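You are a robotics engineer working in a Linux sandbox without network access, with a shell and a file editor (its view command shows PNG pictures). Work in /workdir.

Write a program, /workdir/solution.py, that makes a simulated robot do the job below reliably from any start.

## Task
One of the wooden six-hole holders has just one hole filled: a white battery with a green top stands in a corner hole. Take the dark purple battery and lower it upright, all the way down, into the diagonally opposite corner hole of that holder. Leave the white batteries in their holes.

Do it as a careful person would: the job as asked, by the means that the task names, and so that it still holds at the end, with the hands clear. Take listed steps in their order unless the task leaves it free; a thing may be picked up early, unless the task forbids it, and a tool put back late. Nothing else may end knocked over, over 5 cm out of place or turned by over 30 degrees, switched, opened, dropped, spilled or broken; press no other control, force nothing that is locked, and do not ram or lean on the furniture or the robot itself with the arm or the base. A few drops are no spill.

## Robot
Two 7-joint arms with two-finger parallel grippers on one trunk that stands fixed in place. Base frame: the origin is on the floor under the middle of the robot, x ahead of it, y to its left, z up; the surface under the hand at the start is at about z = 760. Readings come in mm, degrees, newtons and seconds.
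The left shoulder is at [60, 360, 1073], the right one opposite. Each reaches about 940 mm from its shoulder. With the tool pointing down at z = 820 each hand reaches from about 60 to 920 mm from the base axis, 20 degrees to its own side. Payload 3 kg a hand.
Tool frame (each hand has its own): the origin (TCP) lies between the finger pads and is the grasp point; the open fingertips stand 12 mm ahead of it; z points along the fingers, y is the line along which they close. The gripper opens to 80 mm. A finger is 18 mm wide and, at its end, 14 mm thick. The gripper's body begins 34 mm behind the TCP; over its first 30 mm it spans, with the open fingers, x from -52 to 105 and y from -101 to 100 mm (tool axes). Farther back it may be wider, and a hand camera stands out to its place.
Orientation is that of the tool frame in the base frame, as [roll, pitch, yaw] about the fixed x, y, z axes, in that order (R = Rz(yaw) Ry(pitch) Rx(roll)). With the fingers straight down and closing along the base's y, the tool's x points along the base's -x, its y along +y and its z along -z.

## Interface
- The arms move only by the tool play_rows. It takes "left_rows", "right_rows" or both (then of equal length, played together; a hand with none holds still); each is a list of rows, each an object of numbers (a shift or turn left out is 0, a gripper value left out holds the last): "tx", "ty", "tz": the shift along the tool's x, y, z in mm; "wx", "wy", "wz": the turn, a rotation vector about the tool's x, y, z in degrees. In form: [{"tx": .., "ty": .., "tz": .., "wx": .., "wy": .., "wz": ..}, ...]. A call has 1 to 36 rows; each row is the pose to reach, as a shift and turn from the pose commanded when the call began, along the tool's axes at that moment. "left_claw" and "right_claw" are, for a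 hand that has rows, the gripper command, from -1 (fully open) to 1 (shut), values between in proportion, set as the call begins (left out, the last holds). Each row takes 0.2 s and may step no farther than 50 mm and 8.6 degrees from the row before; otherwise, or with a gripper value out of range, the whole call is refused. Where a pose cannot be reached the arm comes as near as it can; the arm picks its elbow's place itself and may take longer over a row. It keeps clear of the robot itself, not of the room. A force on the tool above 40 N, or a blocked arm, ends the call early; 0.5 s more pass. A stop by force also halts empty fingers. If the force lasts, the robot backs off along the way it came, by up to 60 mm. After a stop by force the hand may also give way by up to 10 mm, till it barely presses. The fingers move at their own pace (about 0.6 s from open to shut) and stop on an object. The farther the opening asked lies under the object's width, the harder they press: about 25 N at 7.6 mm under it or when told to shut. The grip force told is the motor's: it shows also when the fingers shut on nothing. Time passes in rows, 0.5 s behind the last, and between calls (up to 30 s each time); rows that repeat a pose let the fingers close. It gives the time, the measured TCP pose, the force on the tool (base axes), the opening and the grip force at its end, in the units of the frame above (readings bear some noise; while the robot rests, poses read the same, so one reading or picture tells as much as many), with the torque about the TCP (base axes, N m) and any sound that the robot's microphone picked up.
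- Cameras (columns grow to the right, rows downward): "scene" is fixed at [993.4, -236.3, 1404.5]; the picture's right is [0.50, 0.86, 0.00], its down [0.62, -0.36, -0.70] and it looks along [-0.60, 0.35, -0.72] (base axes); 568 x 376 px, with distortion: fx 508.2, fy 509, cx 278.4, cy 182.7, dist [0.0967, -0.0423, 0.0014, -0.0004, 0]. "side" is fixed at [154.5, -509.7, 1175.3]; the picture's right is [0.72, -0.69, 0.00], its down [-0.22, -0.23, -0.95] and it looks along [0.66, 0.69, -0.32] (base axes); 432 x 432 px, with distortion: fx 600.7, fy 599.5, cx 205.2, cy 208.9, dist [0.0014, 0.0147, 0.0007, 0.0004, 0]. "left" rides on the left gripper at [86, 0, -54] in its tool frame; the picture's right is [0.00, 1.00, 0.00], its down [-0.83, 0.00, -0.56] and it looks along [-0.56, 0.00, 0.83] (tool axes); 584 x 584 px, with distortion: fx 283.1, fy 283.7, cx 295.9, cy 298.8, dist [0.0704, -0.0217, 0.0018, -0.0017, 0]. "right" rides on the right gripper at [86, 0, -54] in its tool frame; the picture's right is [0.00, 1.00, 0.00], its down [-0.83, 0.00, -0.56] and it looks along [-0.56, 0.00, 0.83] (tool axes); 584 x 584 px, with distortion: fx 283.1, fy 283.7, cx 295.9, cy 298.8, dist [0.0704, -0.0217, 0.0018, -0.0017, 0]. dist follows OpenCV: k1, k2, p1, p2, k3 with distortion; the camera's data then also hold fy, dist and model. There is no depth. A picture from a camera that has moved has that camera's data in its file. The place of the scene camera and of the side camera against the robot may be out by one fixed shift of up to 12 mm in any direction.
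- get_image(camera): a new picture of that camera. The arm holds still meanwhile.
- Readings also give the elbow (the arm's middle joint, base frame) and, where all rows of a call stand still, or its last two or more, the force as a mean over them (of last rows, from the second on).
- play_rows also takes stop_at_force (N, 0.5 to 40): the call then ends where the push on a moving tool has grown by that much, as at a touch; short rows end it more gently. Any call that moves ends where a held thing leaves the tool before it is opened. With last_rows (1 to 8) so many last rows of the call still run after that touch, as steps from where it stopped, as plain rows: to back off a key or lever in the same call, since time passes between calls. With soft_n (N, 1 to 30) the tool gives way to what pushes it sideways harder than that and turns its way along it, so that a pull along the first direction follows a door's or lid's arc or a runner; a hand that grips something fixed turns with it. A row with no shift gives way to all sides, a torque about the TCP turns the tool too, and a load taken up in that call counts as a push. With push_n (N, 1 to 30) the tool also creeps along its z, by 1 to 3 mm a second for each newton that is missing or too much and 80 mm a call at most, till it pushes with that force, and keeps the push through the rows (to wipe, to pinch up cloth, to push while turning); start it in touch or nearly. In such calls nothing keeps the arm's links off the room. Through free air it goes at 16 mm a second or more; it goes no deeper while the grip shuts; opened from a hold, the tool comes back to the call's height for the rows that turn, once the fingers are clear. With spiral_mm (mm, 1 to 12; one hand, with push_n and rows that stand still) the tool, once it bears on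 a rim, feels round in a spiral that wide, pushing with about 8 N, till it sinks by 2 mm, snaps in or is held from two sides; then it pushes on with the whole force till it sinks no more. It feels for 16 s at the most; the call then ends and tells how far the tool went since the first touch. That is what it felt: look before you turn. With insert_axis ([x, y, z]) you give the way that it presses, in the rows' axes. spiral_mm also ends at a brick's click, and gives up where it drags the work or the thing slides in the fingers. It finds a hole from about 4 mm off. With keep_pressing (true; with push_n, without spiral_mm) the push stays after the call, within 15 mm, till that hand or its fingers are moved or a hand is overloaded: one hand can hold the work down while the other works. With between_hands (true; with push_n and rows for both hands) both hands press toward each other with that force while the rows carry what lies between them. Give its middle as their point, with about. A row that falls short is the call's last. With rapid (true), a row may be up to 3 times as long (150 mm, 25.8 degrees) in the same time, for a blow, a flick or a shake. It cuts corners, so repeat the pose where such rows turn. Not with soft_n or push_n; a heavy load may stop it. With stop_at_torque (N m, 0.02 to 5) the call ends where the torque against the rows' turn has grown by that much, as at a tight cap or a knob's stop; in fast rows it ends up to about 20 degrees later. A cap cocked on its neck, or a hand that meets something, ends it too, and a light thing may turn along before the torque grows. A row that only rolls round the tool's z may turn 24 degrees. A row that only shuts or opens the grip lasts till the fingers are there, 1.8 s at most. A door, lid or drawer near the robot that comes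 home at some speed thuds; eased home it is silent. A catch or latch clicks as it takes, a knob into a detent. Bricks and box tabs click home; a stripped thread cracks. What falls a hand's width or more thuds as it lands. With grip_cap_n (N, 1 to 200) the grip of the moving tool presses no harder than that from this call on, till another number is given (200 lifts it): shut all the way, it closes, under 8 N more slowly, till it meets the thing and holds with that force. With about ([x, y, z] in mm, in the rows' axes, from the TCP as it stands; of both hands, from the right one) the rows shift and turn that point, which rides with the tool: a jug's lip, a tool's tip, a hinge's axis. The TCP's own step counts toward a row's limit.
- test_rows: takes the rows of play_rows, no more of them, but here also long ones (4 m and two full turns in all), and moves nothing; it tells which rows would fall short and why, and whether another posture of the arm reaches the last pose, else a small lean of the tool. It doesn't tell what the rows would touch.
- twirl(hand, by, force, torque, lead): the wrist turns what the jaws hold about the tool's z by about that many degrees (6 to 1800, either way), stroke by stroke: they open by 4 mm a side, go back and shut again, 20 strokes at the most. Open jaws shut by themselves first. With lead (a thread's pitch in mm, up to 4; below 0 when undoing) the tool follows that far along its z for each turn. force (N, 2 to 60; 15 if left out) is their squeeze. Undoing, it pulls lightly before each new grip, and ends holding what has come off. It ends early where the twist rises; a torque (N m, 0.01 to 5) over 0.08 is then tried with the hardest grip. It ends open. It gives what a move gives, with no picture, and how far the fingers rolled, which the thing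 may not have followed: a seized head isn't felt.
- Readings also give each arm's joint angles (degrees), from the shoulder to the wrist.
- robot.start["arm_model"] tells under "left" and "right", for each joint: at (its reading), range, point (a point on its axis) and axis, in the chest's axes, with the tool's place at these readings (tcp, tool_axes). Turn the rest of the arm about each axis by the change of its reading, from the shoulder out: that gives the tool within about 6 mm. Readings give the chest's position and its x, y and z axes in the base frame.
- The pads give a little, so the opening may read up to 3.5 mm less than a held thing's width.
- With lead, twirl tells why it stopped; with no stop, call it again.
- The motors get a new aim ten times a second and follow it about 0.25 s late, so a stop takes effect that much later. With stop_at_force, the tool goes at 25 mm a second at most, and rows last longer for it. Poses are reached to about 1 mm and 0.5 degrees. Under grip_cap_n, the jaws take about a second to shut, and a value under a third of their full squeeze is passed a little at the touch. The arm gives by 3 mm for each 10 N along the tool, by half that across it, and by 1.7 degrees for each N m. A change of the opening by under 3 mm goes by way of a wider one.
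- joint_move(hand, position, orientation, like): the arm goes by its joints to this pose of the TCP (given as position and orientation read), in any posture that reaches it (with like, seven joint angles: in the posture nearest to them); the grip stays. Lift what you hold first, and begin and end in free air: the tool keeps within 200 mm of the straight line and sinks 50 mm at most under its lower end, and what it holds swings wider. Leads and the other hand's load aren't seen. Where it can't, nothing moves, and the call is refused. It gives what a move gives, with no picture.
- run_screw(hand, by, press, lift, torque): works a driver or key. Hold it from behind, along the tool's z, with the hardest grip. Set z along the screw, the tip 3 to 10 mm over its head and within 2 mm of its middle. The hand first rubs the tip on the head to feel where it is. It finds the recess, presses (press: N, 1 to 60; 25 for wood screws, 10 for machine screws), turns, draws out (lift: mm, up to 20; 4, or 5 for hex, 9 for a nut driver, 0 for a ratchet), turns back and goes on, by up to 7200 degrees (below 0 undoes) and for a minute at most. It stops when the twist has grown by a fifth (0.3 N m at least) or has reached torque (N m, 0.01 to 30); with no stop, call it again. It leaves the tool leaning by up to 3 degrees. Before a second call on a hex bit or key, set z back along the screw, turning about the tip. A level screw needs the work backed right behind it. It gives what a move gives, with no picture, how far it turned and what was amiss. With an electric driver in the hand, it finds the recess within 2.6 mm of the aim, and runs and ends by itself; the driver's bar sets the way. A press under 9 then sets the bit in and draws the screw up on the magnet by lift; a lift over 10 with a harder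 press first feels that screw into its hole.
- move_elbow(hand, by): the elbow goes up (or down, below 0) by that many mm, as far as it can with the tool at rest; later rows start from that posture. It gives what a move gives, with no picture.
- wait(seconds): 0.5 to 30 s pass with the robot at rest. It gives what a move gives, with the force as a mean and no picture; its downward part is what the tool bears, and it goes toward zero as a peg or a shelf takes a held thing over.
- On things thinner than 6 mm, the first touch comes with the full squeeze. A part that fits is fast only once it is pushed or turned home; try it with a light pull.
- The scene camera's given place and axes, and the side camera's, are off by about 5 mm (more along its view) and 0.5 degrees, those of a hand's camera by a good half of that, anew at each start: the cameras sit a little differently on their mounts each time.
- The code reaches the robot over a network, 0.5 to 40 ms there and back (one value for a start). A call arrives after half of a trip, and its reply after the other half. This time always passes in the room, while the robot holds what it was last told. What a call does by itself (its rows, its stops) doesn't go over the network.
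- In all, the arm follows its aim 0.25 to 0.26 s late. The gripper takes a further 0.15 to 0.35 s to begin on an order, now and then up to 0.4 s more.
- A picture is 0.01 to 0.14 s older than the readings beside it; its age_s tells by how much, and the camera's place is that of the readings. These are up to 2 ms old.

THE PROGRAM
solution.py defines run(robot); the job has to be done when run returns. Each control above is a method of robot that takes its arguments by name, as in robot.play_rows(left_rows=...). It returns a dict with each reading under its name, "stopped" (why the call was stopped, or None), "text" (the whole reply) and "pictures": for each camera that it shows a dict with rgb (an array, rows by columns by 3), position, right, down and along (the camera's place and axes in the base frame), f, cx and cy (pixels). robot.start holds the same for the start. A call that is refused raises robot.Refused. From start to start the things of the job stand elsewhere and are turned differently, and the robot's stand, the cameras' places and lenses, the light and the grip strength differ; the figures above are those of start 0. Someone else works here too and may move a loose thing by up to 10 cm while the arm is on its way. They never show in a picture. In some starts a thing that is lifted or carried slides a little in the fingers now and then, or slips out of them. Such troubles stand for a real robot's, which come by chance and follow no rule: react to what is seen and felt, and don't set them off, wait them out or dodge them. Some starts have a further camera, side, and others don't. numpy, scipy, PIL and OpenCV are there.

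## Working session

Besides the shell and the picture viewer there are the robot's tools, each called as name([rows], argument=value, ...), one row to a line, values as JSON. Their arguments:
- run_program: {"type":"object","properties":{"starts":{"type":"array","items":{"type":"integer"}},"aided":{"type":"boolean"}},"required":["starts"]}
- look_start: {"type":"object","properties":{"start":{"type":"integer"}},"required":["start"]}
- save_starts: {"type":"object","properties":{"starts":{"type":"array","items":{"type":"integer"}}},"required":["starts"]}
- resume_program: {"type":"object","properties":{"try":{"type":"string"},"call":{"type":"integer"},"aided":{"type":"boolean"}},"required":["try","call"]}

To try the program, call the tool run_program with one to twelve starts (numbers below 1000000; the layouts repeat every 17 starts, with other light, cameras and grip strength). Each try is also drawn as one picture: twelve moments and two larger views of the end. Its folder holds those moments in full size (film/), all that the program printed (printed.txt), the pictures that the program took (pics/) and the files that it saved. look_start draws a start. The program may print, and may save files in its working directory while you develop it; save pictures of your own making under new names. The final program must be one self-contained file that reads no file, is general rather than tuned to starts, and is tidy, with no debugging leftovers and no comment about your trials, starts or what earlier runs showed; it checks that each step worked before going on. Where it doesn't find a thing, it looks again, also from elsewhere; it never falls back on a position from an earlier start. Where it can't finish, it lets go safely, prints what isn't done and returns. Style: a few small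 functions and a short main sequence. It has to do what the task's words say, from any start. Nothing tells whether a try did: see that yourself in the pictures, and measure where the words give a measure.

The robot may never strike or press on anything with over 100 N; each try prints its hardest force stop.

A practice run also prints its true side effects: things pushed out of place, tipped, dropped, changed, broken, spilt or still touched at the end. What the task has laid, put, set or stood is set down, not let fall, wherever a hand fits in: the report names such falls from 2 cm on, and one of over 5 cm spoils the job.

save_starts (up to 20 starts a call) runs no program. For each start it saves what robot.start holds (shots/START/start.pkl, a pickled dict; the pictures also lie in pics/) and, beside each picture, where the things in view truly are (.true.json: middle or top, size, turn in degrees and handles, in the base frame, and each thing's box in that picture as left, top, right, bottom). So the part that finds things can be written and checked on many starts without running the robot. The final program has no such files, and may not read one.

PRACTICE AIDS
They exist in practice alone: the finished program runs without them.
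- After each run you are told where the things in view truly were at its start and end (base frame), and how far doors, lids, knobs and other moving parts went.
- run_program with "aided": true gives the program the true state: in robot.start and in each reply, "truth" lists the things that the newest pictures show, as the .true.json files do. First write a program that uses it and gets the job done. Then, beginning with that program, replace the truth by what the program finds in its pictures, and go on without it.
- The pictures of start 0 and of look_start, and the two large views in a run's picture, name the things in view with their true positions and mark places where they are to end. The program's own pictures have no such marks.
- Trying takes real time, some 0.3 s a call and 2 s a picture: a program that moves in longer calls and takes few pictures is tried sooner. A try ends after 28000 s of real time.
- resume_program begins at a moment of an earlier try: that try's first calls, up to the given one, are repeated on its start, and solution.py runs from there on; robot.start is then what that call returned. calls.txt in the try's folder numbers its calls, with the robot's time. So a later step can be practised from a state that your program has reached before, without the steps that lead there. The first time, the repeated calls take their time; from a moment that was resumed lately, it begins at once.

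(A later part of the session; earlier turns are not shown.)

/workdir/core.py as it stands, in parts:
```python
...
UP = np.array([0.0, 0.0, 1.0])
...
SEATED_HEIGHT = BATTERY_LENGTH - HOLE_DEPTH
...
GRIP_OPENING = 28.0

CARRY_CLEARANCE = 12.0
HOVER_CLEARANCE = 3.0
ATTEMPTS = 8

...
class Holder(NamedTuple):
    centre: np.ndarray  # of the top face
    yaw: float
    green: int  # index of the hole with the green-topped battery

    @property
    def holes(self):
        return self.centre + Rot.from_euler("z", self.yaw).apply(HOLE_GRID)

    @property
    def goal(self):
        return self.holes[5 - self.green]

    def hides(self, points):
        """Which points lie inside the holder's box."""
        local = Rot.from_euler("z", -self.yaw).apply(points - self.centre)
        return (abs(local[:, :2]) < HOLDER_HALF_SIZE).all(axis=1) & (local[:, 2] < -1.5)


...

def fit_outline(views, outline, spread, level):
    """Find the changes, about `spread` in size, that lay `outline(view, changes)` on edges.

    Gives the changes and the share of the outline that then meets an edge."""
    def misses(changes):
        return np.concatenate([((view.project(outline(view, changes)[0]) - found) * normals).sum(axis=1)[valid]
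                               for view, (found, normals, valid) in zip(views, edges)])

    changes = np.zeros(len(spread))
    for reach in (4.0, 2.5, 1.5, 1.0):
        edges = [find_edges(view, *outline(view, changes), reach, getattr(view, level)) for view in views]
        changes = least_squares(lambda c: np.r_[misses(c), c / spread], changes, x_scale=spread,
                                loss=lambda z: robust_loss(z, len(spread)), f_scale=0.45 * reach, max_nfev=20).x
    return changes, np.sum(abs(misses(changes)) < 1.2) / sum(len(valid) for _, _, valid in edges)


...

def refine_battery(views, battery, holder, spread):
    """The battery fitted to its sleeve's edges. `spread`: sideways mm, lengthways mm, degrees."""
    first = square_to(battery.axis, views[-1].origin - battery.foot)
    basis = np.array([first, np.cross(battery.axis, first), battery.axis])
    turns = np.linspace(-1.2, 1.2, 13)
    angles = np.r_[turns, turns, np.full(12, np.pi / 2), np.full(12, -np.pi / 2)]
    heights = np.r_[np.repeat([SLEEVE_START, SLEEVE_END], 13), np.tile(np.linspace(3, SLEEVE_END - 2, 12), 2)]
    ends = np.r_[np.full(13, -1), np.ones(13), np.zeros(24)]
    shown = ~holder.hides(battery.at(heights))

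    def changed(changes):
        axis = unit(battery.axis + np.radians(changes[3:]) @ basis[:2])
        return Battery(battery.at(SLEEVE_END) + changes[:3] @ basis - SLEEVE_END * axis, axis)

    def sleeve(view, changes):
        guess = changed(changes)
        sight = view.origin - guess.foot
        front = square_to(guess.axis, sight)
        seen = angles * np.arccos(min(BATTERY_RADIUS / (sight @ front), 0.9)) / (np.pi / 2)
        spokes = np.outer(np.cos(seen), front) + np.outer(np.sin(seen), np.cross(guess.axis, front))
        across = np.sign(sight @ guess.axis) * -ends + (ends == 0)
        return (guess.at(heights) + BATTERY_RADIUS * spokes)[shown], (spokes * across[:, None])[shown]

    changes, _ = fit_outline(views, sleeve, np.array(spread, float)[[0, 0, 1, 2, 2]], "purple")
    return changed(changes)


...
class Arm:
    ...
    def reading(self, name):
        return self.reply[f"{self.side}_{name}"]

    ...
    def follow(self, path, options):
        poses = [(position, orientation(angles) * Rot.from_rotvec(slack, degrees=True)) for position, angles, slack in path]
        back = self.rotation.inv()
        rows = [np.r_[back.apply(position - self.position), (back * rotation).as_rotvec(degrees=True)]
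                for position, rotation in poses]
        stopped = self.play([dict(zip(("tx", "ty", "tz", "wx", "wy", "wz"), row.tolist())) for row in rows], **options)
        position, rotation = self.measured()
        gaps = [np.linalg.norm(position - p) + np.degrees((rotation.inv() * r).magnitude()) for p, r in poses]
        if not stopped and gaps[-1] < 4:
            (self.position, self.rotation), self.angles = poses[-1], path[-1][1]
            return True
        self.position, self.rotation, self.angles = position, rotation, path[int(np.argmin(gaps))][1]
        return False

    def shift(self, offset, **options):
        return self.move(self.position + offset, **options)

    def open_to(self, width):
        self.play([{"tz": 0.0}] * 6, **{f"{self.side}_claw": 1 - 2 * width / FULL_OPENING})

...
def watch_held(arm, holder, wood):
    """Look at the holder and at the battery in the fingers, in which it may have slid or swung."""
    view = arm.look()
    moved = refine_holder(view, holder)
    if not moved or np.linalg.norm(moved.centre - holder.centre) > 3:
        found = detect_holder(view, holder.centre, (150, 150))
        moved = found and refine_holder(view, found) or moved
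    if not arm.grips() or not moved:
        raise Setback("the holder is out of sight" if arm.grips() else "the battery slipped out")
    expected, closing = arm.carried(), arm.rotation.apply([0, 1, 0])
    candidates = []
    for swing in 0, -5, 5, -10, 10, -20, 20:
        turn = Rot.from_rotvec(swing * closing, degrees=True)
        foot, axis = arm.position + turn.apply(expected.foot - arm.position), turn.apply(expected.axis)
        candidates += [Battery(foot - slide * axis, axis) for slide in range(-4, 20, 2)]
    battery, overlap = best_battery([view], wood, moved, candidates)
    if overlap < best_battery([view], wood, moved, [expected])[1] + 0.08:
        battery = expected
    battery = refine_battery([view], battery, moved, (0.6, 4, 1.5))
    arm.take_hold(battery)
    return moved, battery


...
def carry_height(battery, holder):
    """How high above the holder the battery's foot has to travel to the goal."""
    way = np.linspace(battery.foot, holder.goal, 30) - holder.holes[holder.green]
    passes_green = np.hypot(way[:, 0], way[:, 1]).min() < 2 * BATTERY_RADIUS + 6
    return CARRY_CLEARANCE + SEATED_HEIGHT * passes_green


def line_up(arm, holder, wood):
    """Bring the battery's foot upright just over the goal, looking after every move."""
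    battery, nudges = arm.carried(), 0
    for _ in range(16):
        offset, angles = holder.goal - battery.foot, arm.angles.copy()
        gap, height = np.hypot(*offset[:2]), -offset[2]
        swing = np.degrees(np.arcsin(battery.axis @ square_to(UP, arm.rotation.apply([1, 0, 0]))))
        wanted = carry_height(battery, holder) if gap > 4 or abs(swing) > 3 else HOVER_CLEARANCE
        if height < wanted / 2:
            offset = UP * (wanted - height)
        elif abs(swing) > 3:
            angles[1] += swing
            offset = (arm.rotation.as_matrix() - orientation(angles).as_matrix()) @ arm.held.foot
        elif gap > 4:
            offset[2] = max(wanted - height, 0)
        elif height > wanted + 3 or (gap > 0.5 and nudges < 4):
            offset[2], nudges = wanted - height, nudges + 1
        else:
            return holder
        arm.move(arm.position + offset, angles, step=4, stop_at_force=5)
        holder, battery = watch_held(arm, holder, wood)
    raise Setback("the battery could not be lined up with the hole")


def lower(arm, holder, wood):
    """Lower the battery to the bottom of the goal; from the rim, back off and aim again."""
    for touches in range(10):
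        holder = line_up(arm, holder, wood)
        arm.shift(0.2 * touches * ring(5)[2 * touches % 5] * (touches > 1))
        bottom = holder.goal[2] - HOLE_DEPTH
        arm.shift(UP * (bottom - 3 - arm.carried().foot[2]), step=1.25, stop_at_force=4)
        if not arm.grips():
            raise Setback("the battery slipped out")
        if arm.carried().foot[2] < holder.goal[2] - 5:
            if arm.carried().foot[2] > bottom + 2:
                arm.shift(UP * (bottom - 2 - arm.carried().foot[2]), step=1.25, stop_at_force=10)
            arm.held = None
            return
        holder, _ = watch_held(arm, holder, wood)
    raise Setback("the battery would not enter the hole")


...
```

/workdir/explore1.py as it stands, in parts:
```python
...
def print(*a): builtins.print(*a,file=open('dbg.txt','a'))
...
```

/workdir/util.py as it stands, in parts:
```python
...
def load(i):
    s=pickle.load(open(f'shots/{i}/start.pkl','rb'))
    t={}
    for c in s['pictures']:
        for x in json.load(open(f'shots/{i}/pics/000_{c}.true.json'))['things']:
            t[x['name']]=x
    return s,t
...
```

```bash
cd /workdir && cat dbg.py && cat util.py && cat t4.py && ls runs
```

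```text
# ======== debug wrapper
import pickle as _pk
np.set_printoptions(suppress=True, precision=2, linewidth=200)
_log=[]; _T={}
def _p(*a): print(*a,file=open('dbg.txt','a'))
def _f(x):
    if isinstance(x,Holder): return f"H(goal{x.goal} yaw{np.degrees(x.yaw):.1f})"
    if isinstance(x,Battery): return f"B({x.foot} ax{x.axis} lean{x.lean:.1f})"
    if isinstance(x,(tuple,list)): return '('+' '.join(map(_f,x))+')'
    if isinstance(x,(float,np.floating)): return f'{x:.2f}'
    return str(x)
def _wrap(name):
    f=globals()[name]
    def g(*a,**k):
        try: r=f(*a,**k)
        except Setback as e:
            _p(name,'SETBACK',e); raise
        _p(name,_f(r)); return r
    globals()[name]=g
for _n in ('spot_holder','calibrate','survey','watch_held','plan_grip','top_in_place','best_battery','lower','locate_battery'): _wrap(_n)
class _R:
    def __init__(s,r): s.r=r; s.start=r.start; s.Refused=r.Refused; s.last=r.start
    def play_rows(s,**k):
        side='left' if 'left_rows' in k else 'right'
        r=s.last=s.r.play_rows(**k); g=lambda n:r[side+'_'+n]
        _p('  mv',side[0],r['t'],g('position'),g('orientation'),'F',g('force'),'w',g('grip_width'),g('gripper_force'),k.get('stop_at_force',''),(r['stopped'] or '')[:75])
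        return r
    def get_image(s,camera):
        r=s.r.get_image(camera=camera)
        t={x['name']:x for x in r.get('truth',[])}
        _log.append((camera,r['pictures'][camera],t,{k:v for k,v in s.last.items() if k not in('pictures','arm_model')}))
        b=t.get('alkaline battery'); h=t.get('wooden battery holder front right hole')
        _p('  pic',len(_log)-1,camera,*(['TRUE',b['centre'],b['tilt']] if b else []),*([h['top']] if h else []))
        return r
_run=run
def run(robot):
    try: _run(_R(robot))
    finally: _pk.dump(_log,open('log.pkl','wb'))
import pickle,json,cv2,numpy as np
def proj(p,P):
    P=np.atleast_2d(P).astype(float)-np.array(p['position'])
    R=np.array([p['right'],p['down'],p['along']])
    c=P@R.T; x=c[:,0]/c[:,2]; y=c[:,1]/c[:,2]
    k1,k2,p1,p2,k3=p['dist']; r=x*x+y*y; g=1+k1*r+k2*r*r+k3*r**3
    return np.stack([p['cx']+p['f']*(x*g+2*p1*x*y+p2*(r+2*x*x)),p['cy']+p['fy']*(y*g+p1*(r+2*y*y)+2*p2*x*y)],1)
def load(i):
    s=pickle.load(open(f'shots/{i}/start.pkl','rb'))
    t={}
    for c in s['pictures']:
        for x in json.load(open(f'shots/{i}/pics/000_{c}.true.json'))['things']:
            t[x['name']]=x
    return s,t
def crop(p,P,half=45,size=300):
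    u=proj(p,P)[0]; d=(np.array(P)-p['position'])@np.array(p['along']); h=half*p['f']/d
    k=size/(2*h)
    M=np.array([[k,0,size/2-k*u[0]],[0,k,size/2-k*u[1]]])
    return cv2.warpAffine(p['rgb'][:,:,::-1],M,(size,size),flags=cv2.INTER_CUBIC)
def grid(ims,n):
    ims=list(ims)
    while len(ims)%n: ims.append(ims[0]*0)
    return np.vstack([np.hstack(ims[i:i+n]) for i in range(0,len(ims),n)])
from util import *
import core
from core import *
np.set_printoptions(suppress=True,precision=2,linewidth=200)
def overlay(V,B,H,spread,half=32,size=440):
    rec=[]
    f=core.find_edges
    def g(view,pts,out,reach,level):
        r=f(view,pts,out,reach,level); rec.append((view.project(pts),r)); return r
    core.find_edges=g
    b=refine_battery([V],B,H,spread); core.find_edges=f
    P=B.at(22); u=V.project(P); k=size/(2*half*V.pixels_per_mm(P))
    M=np.array([[k,0,size/2-k*u[0]],[0,k,size/2-k*u[1]]])
    im=cv2.warpAffine(V.picture['rgb'][:,:,::-1],M,(size,size),flags=cv2.INTER_CUBIC); im=cv2.convertScaleAbs(im,alpha=1.5)
    px,(fo,n,va)=rec[-1]
    for a,c,v in zip(px,fo,va):
        cv2.circle(im,np.int32(M@[*a,1]).tolist(),1,(0,255,255),-1); cv2.circle(im,np.int32(M@[*c,1]).tolist(),1,(0,255,0) if v else (0,0,255),-1)
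    return im,b
if __name__=='__main__':
    L=pickle.load(open('runs/007_start1/log.pkl','rb'))
    mount=np.array([0.67,-1.39,-0.52,0,-0.02,0]); H=Holder(np.array([838.8,4.8,788.42]),np.pi/2,2)
    ims=[]
    for k,foot in ((6,[840.44,-12.64,800.47]),(7,[822.57,-26.03,801.74]),(8,[824.9,-24.83,791.09]),(10,[823.29,-25.39,791.11])):
        im,b=overlay(View(L[k][1],mount),Battery(np.array(foot),UP),H,(0.6,4,1.5)); ims.append(im); print(b)
    cv2.imwrite('v/c.png',grid(ims,4))
003_start0
003_start14
003_start5
004_start0
004_start14
005_start0
006_start17
006_start31
007_start1
007_start5
```

```bash
cd /workdir && sed -n 330,372p core.py; cat runs/007_start5/dbg.txt | cut -c1-210
```

```text
def sleeve_middle(views, wood, holder, step=3.0):
    """The middle of the place round the holder that looks purple from the most sides, or None."""
    flat, heights = np.arange(-190, 190, step), np.arange(3 - HOLDER_HEIGHT, SLEEVE_END, step)
    grid = holder.centre + np.stack(np.meshgrid(flat, flat, heights, indexing="ij"), axis=-1)
    votes = sum(sample(view.sleeve_mask(wood), view.project(grid)) for view in views)
    for needed in range(len(views), 1, -1):
        labels, _ = label(votes >= needed)
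        sizes = np.bincount(labels.ravel())[1:]
        if sizes.size and sizes.max() >= 12:
            return grid[labels == 1 + np.argmax(sizes)].mean(axis=0)
    return None


def locate_battery(views, wood, holder):
    """The purple battery, standing, lying or in a hole, from views from several sides, or None."""
    middle = sleeve_middle(views, wood, holder)
    if middle is None:
        return None
    axes = [UP] + [unit(spoke + UP * rise) for rise in (0, 0.5, 1.7) for spoke in ring(24)]
    candidates = [Battery(middle - axis * SLEEVE_END / 2, axis) for axis in axes]
    candidates += [Battery(np.r_[middle[:2], holder.centre[2] - below], UP) for below in (0, HOLE_DEPTH, HOLDER_HEIGHT)]
    battery, _ = best_battery(views, wood, holder, candidates)
    battery = refine_battery(views, battery, holder, (5, 5, 1 if battery.lean < 1 else 10))
    return battery if best_battery(views, wood, holder, [battery])[1] > 0.3 else None


def top_in_place(view, wood, battery):
    """Whether the battery's metal top shows where it is expected."""
    disc = battery.at(BATTERY_LENGTH) + np.concatenate([1.5 * ring(6), 4 * ring(12)])
    return np.mean(sample(view.warm, view.project(disc)) < wood[1] - 0.15) > 0.7


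# ---------------------------------------------------------------- the arm

def orientation(angles):
    """The tool turned to (heading, tilt outward from straight down, roll about the fingers)."""
    return Rot.from_euler("ZYZ", [angles[0], 180 - angles[1], angles[2]], degrees=True)


class Arm:
    """One arm with its gripper and camera; it keeps track of the pose last commanded."""
spot_holder H(goal[708.5  201.75 790.  ] yaw90.0)
  mv r 3.5 [478.4, -359.3, 1050.8] [-180.0, 0.1, 180.0] F [-0.6, 0.4, 0.0] w 79.9 0.1  
  mv l 6.5 [684.7, 239.8, 891.2] [179.9, -0.1, 169.3] F [0.6, -0.1, 0.6] w 80.1 0.1  
  pic 0 left TRUE [728.0, 206.0, 816.0] 0 [712.0, 194.0, 763.0]
  mv l 9.6 [717.9, 262.8, 881.2] [167.0, 7.4, 107.6] F [0.0, 0.5, -0.4] w 80.1 0.1  
  pic 1 left TRUE [728.0, 206.0, 816.0] 0 [712.0, 194.0, 763.0]
  mv l 12.4 [756.9, 248.9, 882.8] [167.0, -7.4, 48.9] F [-0.3, -0.7, 0.3] w 80.1 0.0  
  pic 2 left TRUE [728.0, 206.0, 816.0] 0 [712.0, 194.0, 763.0]
  mv l 15.3 [765.2, 209.3, 882.3] [180.0, -10.0, -11.9] F [-1.4, -0.5, 0.0] w 80.1 0.1  
  pic 3 left TRUE [728.0, 206.0, 816.0] 0 [712.0, 194.0, 763.0]
calibrate (H(goal[711.29 193.83 790.38] yaw90.2) [-1.27  0.49 -9.79 -0.04  0.03 -0.06] 0.22)
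best_battery (B([727.52 206.78 790.38] ax[0. 0. 1.] lean0.0) 0.55)
best_battery (B([727.44 206.4  790.82] ax[-0.01 -0.    1.  ] lean0.4) 0.56)
locate_battery B([727.44 206.4  790.82] ax[-0.01 -0.    1.  ] lean0.4)
survey (H(goal[711.29 193.83 790.38] yaw90.2) (-0.15 0.64) B([727.44 206.4  790.82] ax[-0.01 -0.    1.  ] lean0.4))
plan_grip ([727.23 206.22 832.82] (-12.96 0 180.00))
  mv l 18.7 [765.1, 209.4, 882.4] [179.9, -10.0, -11.8] F [0.3, 0.0, -0.2] w 28.2 0.1  
  mv l 19.9 [726.3, 205.9, 884.3] [-180.0, -0.1, -13.0] F [-0.2, 0.1, -0.2] w 28.2 0.0  
  mv l 21.0 [726.7, 206.1, 864.8] [-180.0, -0.1, -13.0] F [0.8, -0.6, 0.4] w 28.2 0.1  
  pic 4 left TRUE [728.0, 206.0, 816.0] 0 [712.0, 194.0, 763.0]
top_in_place True
  mv l 23.1 [726.1, 205.9, 833.7] [-180.0, -0.1, -13.0] F [-0.4, -0.3, -0.7] w 28.2 0.2 4 
  pic 5 left TRUE [728.0, 206.0, 816.0] 0 [712.0, 194.0, 763.0]
top_in_place True
  mv l 25.1 [726.1, 205.9, 833.7] [-180.0, -0.1, -13.0] F [-0.1, -0.8, -0.6] w 13.6 34.8  
  mv l 26.4 [726.8, 206.1, 845.3] [-180.0, -0.1, -13.0] F [-0.6, 0.2, -0.4] w 13.2 34.8 5 
  pic 6 left TRUE [728.0, 206.0, 816.0] 1 [712.0, 194.0, 763.0]
best_battery (B([728.01 205.87 792.42] ax[-0.01 -0.    1.  ] lean0.4) 0.78)
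best_battery (B([727.96 205.83 802.42] ax[-0.01 -0.    1.  ] lean0.4) 0.46)
watch_held (H(goal[711.03 193.96 790.38] yaw90.1) B([727.98 205.85 792.11] ax[-0.01 -0.    1.  ] lean0.4))
  mv l 28.0 [726.4, 207.3, 855.1] [-180.0, -0.1, -13.0] F [0.0, -0.6, 0.1] w 13.1 35.5 5 
  pic 7 left TRUE [728.0, 207.0, 826.0] 1 [712.0, 194.0, 763.0]
best_battery (B([727.58 207.05 801.91] ax[-0.01 -0.    1.  ] lean0.4) 0.76)
best_battery (B([727.58 207.05 801.91] ax[-0.01 -0.    1.  ] lean0.4) 0.76)
watch_held (H(goal[710.93 193.9  790.38] yaw90.1) B([727.2  206.99 801.98] ax[ 0. -0.  1.] lean0.2))
  mv l 30.2 [710.3, 192.7, 854.9] [-180.0, -0.1, -13.0] F [-0.6, 0.6, 0.3] w 13.1 34.7 5 
  pic 8 left TRUE [712.0, 192.0, 826.0] 1 [712.0, 194.0, 763.0]
best_battery (B([711.1  192.39 801.78] ax[ 0. -0.  1.] lean0.2) 0.78)
best_battery (B([711.1  192.39 801.78] ax[ 0. -0.  1.] lean0.2) 0.78)
watch_held (H(goal[711.08 194.05 790.38] yaw90.1) B([711.23 192.48 801.62] ax[-0.01 -0.01  1.  ] lean0.5))
  mv l 31.8 [710.6, 194.0, 846.7] [-180.0, -0.1, -13.0] F [-0.5, 0.4, -0.7] w 13.1 35.4 5 
  pic 9 left TRUE [712.0, 194.0, 818.0] 1 [712.0, 194.0, 763.0]
best_battery (B([711.53 193.78 793.42] ax[-0.01 -0.01  1.  ] lean0.5) 0.80)
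best_battery (B([711.53 193.78 793.42] ax[-0.01 -0.01  1.  ] lean0.5) 0.80)
watch_held (H(goal[710.97 194.2  790.38] yaw90.1) B([711.42 193.89 793.1 ] ax[-0.01 -0.    1.  ] lean0.4))
  mv l 33.0 [710.6, 194.0, 846.7] [-180.0, -0.1, -13.0] F [0.2, -0.2, 0.5] w 13.1 35.5 5 
  pic 10 left TRUE [712.0, 194.0, 818.0] 1 [712.0, 194.0, 763.0]
best_battery (B([711.42 193.89 793.1 ] ax[-0.01 -0.    1.  ] lean0.4) 0.79)
best_battery (B([711.42 193.89 793.1 ] ax[-0.01 -0.    1.  ] lean0.4) 0.79)
watch_held (H(goal[711.   194.12 790.38] yaw90.1) B([711.33 193.88 792.94] ax[-0.01 -0.    1.  ] lean0.5))
  mv l 34.2 [710.6, 194.0, 846.7] [-180.0, -0.1, -13.0] F [0.7, 0.4, 0.4] w 13.1 34.9  
  mv l 40.3 [709.7, 195.0, 816.9] [-180.0, -0.1, -13.0] F [-0.1, -0.4, 0.5] w 13.1 34.7 4 stopped in row 28 (left hand): the force on the tool changed by as much as 
lower None
  mv l 42.2 [709.7, 195.0, 816.9] [-180.0, -0.1, -13.0] F [-0.2, -0.7, 1.0] w 28.2 0.0  
  mv l 44.5 [709.8, 194.7, 889.4] [-180.0, -0.1, -13.0] F [0.5, 0.1, 0.3] w 28.2 0.0  
  mv l 47.0 [709.8, 194.6, 889.4] [-180.0, -0.1, -13.0] F [-0.4, -0.3, -0.1] w 80.1 0.1  
  mv r 47.9 [478.3, -359.3, 1050.5] [-180.0, 0.0, 180.0] F [0.3, 0.3, -0.1] w 79.9 0.0  
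  mv l 49.0 [766.2, 217.9, 894.1] [179.9, -10.1, -11.6] F [-0.1, -0.5, 0.0] w 80.1 0.0  
survey SETBACK the arm did not get to its viewpoint
  mv l 51.2 [766.2, 217.9, 894.2] [179.9, -10.2, -11.6] F [0.7, 0.3, 0.0] w 28.3 0.1  
  mv l 52.1 [765.5, 217.0, 892.9] [179.9, -10.2, -11.6] F [0.7, 0.4, 0.2] w 28.3 0.0  
  mv l 54.6 [765.5, 217.0, 893.0] [179.9, -10.2, -11.6] F [0.3, -0.3, 0.4] w 80.1 0.1  
  mv l 55.5 [765.3, 216.9, 898.8] [179.9, -10.2, -11.6] F [-0.6, -1.1, -0.5] w 80.1 0.1  
  mv l 62.0 [478.8, 357.7, 1047.2] [179.8, 0.0, -179.9] F [0.6, 0.0, 0.3] w 80.1 0.0  
  mv r 63.0 [478.3, -359.2, 1050.6] [-180.0, 0.0, 180.0] F [0.5, 0.0, 0.9] w 79.9 0.1  
  pic 11 scene TRUE [711.0, 195.0, 788.0] 0 [711.0, 194.0, 763.0]
  pic 12 side TRUE [711.0, 195.0, 788.0] 0 [711.0, 194.0, 763.0]
spot_holder H(goal[719. 189. 790.] yaw90.0)
  mv r 64.5 [478.3, -359.3, 1050.6] [-180.0, 0.0, 180.0] F [-1.2, -0.4, 0.7] w 79.9 0.0  
  mv l 67.2 [694.1, 226.6, 889.3] [179.9, 0.0, 168.3] F [-0.6, -0.7, 0.0] w 80.1 0.1  
  pic 13 left TRUE [711.0, 195.0, 788.0] 0 [711.0, 194.0, 763.0]
  mv l 70.4 [714.0, 262.8, 889.8] [167.1, 7.5, 107.6] F [-0.4, 0.0, 0.8] w 80.1 0.2  
  pic 14 left TRUE [711.0, 195.0, 788.0] 0 [711.0, 194.0, 763.0]
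  mv l 73.2 [752.1, 253.5, 889.0] [167.0, -7.2, 49.4] F [-0.1, 0.5, 0.4] w 80.1 0.1  
  pic 15 left TRUE [711.0, 195.0, 788.0] 0 [711.0, 194.0, 763.0]
  mv l 76.1 [764.8, 215.4, 890.3] [179.9, -9.9, -11.4] F [0.2, 0.1, 0.3] w 80.1 0.0  
  pic 16 left TRUE [711.0, 195.0, 788.0] 0 [711.0, 194.0, 763.0]
calibrate (H(goal[710.71 194.38 789.61] yaw89.7) [-0.79 -0.1  -9.17 -0.07 -0.15 -0.08] 0.34)
best_battery (B([711.4  194.34 762.61] ax[0. 0. 1.] lean0.0) 0.50)
best_battery (B([710.35 194.51 762.89] ax[-0.  0.  1.] lean0.2) 0.51)
locate_battery B([710.35 194.51 762.89] ax[-0.  0.  1.] lean0.2)
survey (H(goal[710.71 194.38 789.61] yaw89.7) (-0.16 0.64) B([710.35 194.51 762.89] ax[-0.  0.  1.] lean0.2))
  mv l 78.2 [765.7, 215.5, 899.9] [179.8, -9.9, -11.3] F [0.1, -0.4, -0.5] w 80.1 0.0  
  mv l 84.7 [481.2, 359.4, 1050.6] [179.9, 0.3, 179.9] F [0.1, 0.0, 0.3] w 80.1 0.0  
```

```bash
cd /workdir && cp core.py core_v1.py && python - <<'EOF'
s=open('core.py').read()
def rep(a,b,n=1):
    global s
    assert s.count(a)==n,(a,s.count(a))
    s=s.replace(a,b)
rep('''CARRY_CLEARANCE = 12.0
HOVER_CLEARANCE = 3.0
''','''CLEARANCE = 6.0
''')
rep('''def fit_outline(views, outline, spread, level):
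    """Find the changes, about `spread` in size, that lay `outline(view, changes)` on edges.
''','''def fit_outline(views, outline, spread, level, within=4.0):
    """Find the changes, about `spread` in size, that lay `outline(view, changes)` on nearby edges.
''')
rep("for reach in (4.0, 2.5, 1.5, 1.0):","for reach in np.geomspace(within, 1.0, 4):")
rep("def refine_battery(views, battery, holder, spread):","def refine_battery(views, battery, holder, spread, within):")
rep('''[[0, 0, 1, 2, 2]], "purple")''','''[[0, 0, 1, 2, 2]], "purple", within)''')
rep("(5, 5, 1 if battery.lean < 1 else 10))","(5, 5, 1 if battery.lean < 1 else 10), within=4.0)")
rep("moved, (0.6, 4, 1.5))","moved, (0.6, 4, 1.5), within=2.0)")
rep("gaps[-1] < 4:","gaps[-1] < 8:")
rep('''    @property
    def goal(self):
        return self.holes[5 - self.green]
''','''    @property
    def goal(self):
        return self.holes[5 - self.green]

    @property
    def landing(self):
        """The patch of wood between the four holes at the goal's end."""
        return self.holes[[1, 4, 5 - self.green, 2 - self.green]].mean(axis=0)
''')
rep("return CARRY_CLEARANCE + SEATED_HEIGHT * passes_green","return CLEARANCE + SEATED_HEIGHT * passes_green")
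rep("wanted = carry_height(battery, holder) if gap > 4 or abs(swing) > 3 else HOVER_CLEARANCE","wanted = carry_height(battery, holder)")
rep('''    arm.held = None
    arm.open_to(GRIP_OPENING)
    arm.shift(UP * max''','''    arm.held = None
    if arm.reading("grip_width") < GRIP_OPENING:
        arm.open_to(GRIP_OPENING)
    arm.shift(UP * max''')
open('core.py','w').write(s)
EOF
cat core.py dbg.py > solution.py; python -c "import solution"; python - <<'EOF'
import json,glob
from util import *
for i in range(17):
    s,t=load(i)
    b=t['alkaline battery']; h=t['wooden battery holder front right hole']
    print(i,b['centre'],h['top'],np.array(b['centre'][:2])-h['top'][:2],list(s['pictures']))
EOF
```

```text
0 [696.0, -13.0, 816.0] [680.0, -25.0, 763.0] [16. 12.] ['scene', 'right', 'left', 'side']
1 [840.0, -13.0, 816.0] [824.0, -25.0, 763.0] [16. 12.] ['scene', 'right', 'left', 'side']
2 [713.0, 94.0, 816.0] [712.0, 80.0, 763.0] [ 1. 14.] ['scene', 'right', 'left', 'side']
3 [728.0, -58.0, 816.0] [712.0, -70.0, 763.0] [16. 12.] ['scene', 'right', 'left', 'side']
4 [689.0, 37.0, 816.0] [673.0, 25.0, 763.0] [16. 12.] ['scene', 'right', 'left', 'side']
5 [728.0, 206.0, 816.0] [712.0, 194.0, 763.0] [16. 12.] ['scene', 'right', 'left', 'side']
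6 [821.0, -63.0, 816.0] [805.0, -75.0, 763.0] [16. 12.] ['scene', 'right', 'left', 'side']
7 [834.0, -63.0, 816.0] [818.0, -75.0, 763.0] [16. 12.] ['scene', 'right', 'left', 'side']
8 [688.0, 37.0, 816.0] [672.0, 25.0, 763.0] [16. 12.] ['scene', 'right', 'left', 'side']
9 [728.0, 166.0, 816.0] [712.0, 154.0, 763.0] [16. 12.] ['scene', 'right', 'left', 'side']
10 [849.0, -63.0, 816.0] [833.0, -75.0, 763.0] [16. 12.] ['scene', 'right', 'left', 'side']
11 [728.0, 122.0, 816.0] [712.0, 110.0, 763.0] [16. 12.] ['scene', 'right', 'left', 'side']
12 [813.0, -63.0, 816.0] [797.0, -75.0, 763.0] [16. 12.] ['scene', 'right', 'left', 'side']
13 [778.0, 62.0, 816.0] [762.0, 50.0, 763.0] [16. 12.] ['scene', 'right', 'left', 'side']
14 [878.0, -13.0, 816.0] [862.0, -25.0, 763.0] [16. 12.] ['scene', 'right', 'left', 'side']
15 [728.0, 90.0, 816.0] [712.0, 78.0, 763.0] [16. 12.] ['scene', 'right', 'left', 'side']
16 [723.0, 115.0, 816.0] [712.0, 124.0, 763.0] [11. -9.] ['scene', 'right', 'left', 'side']
```

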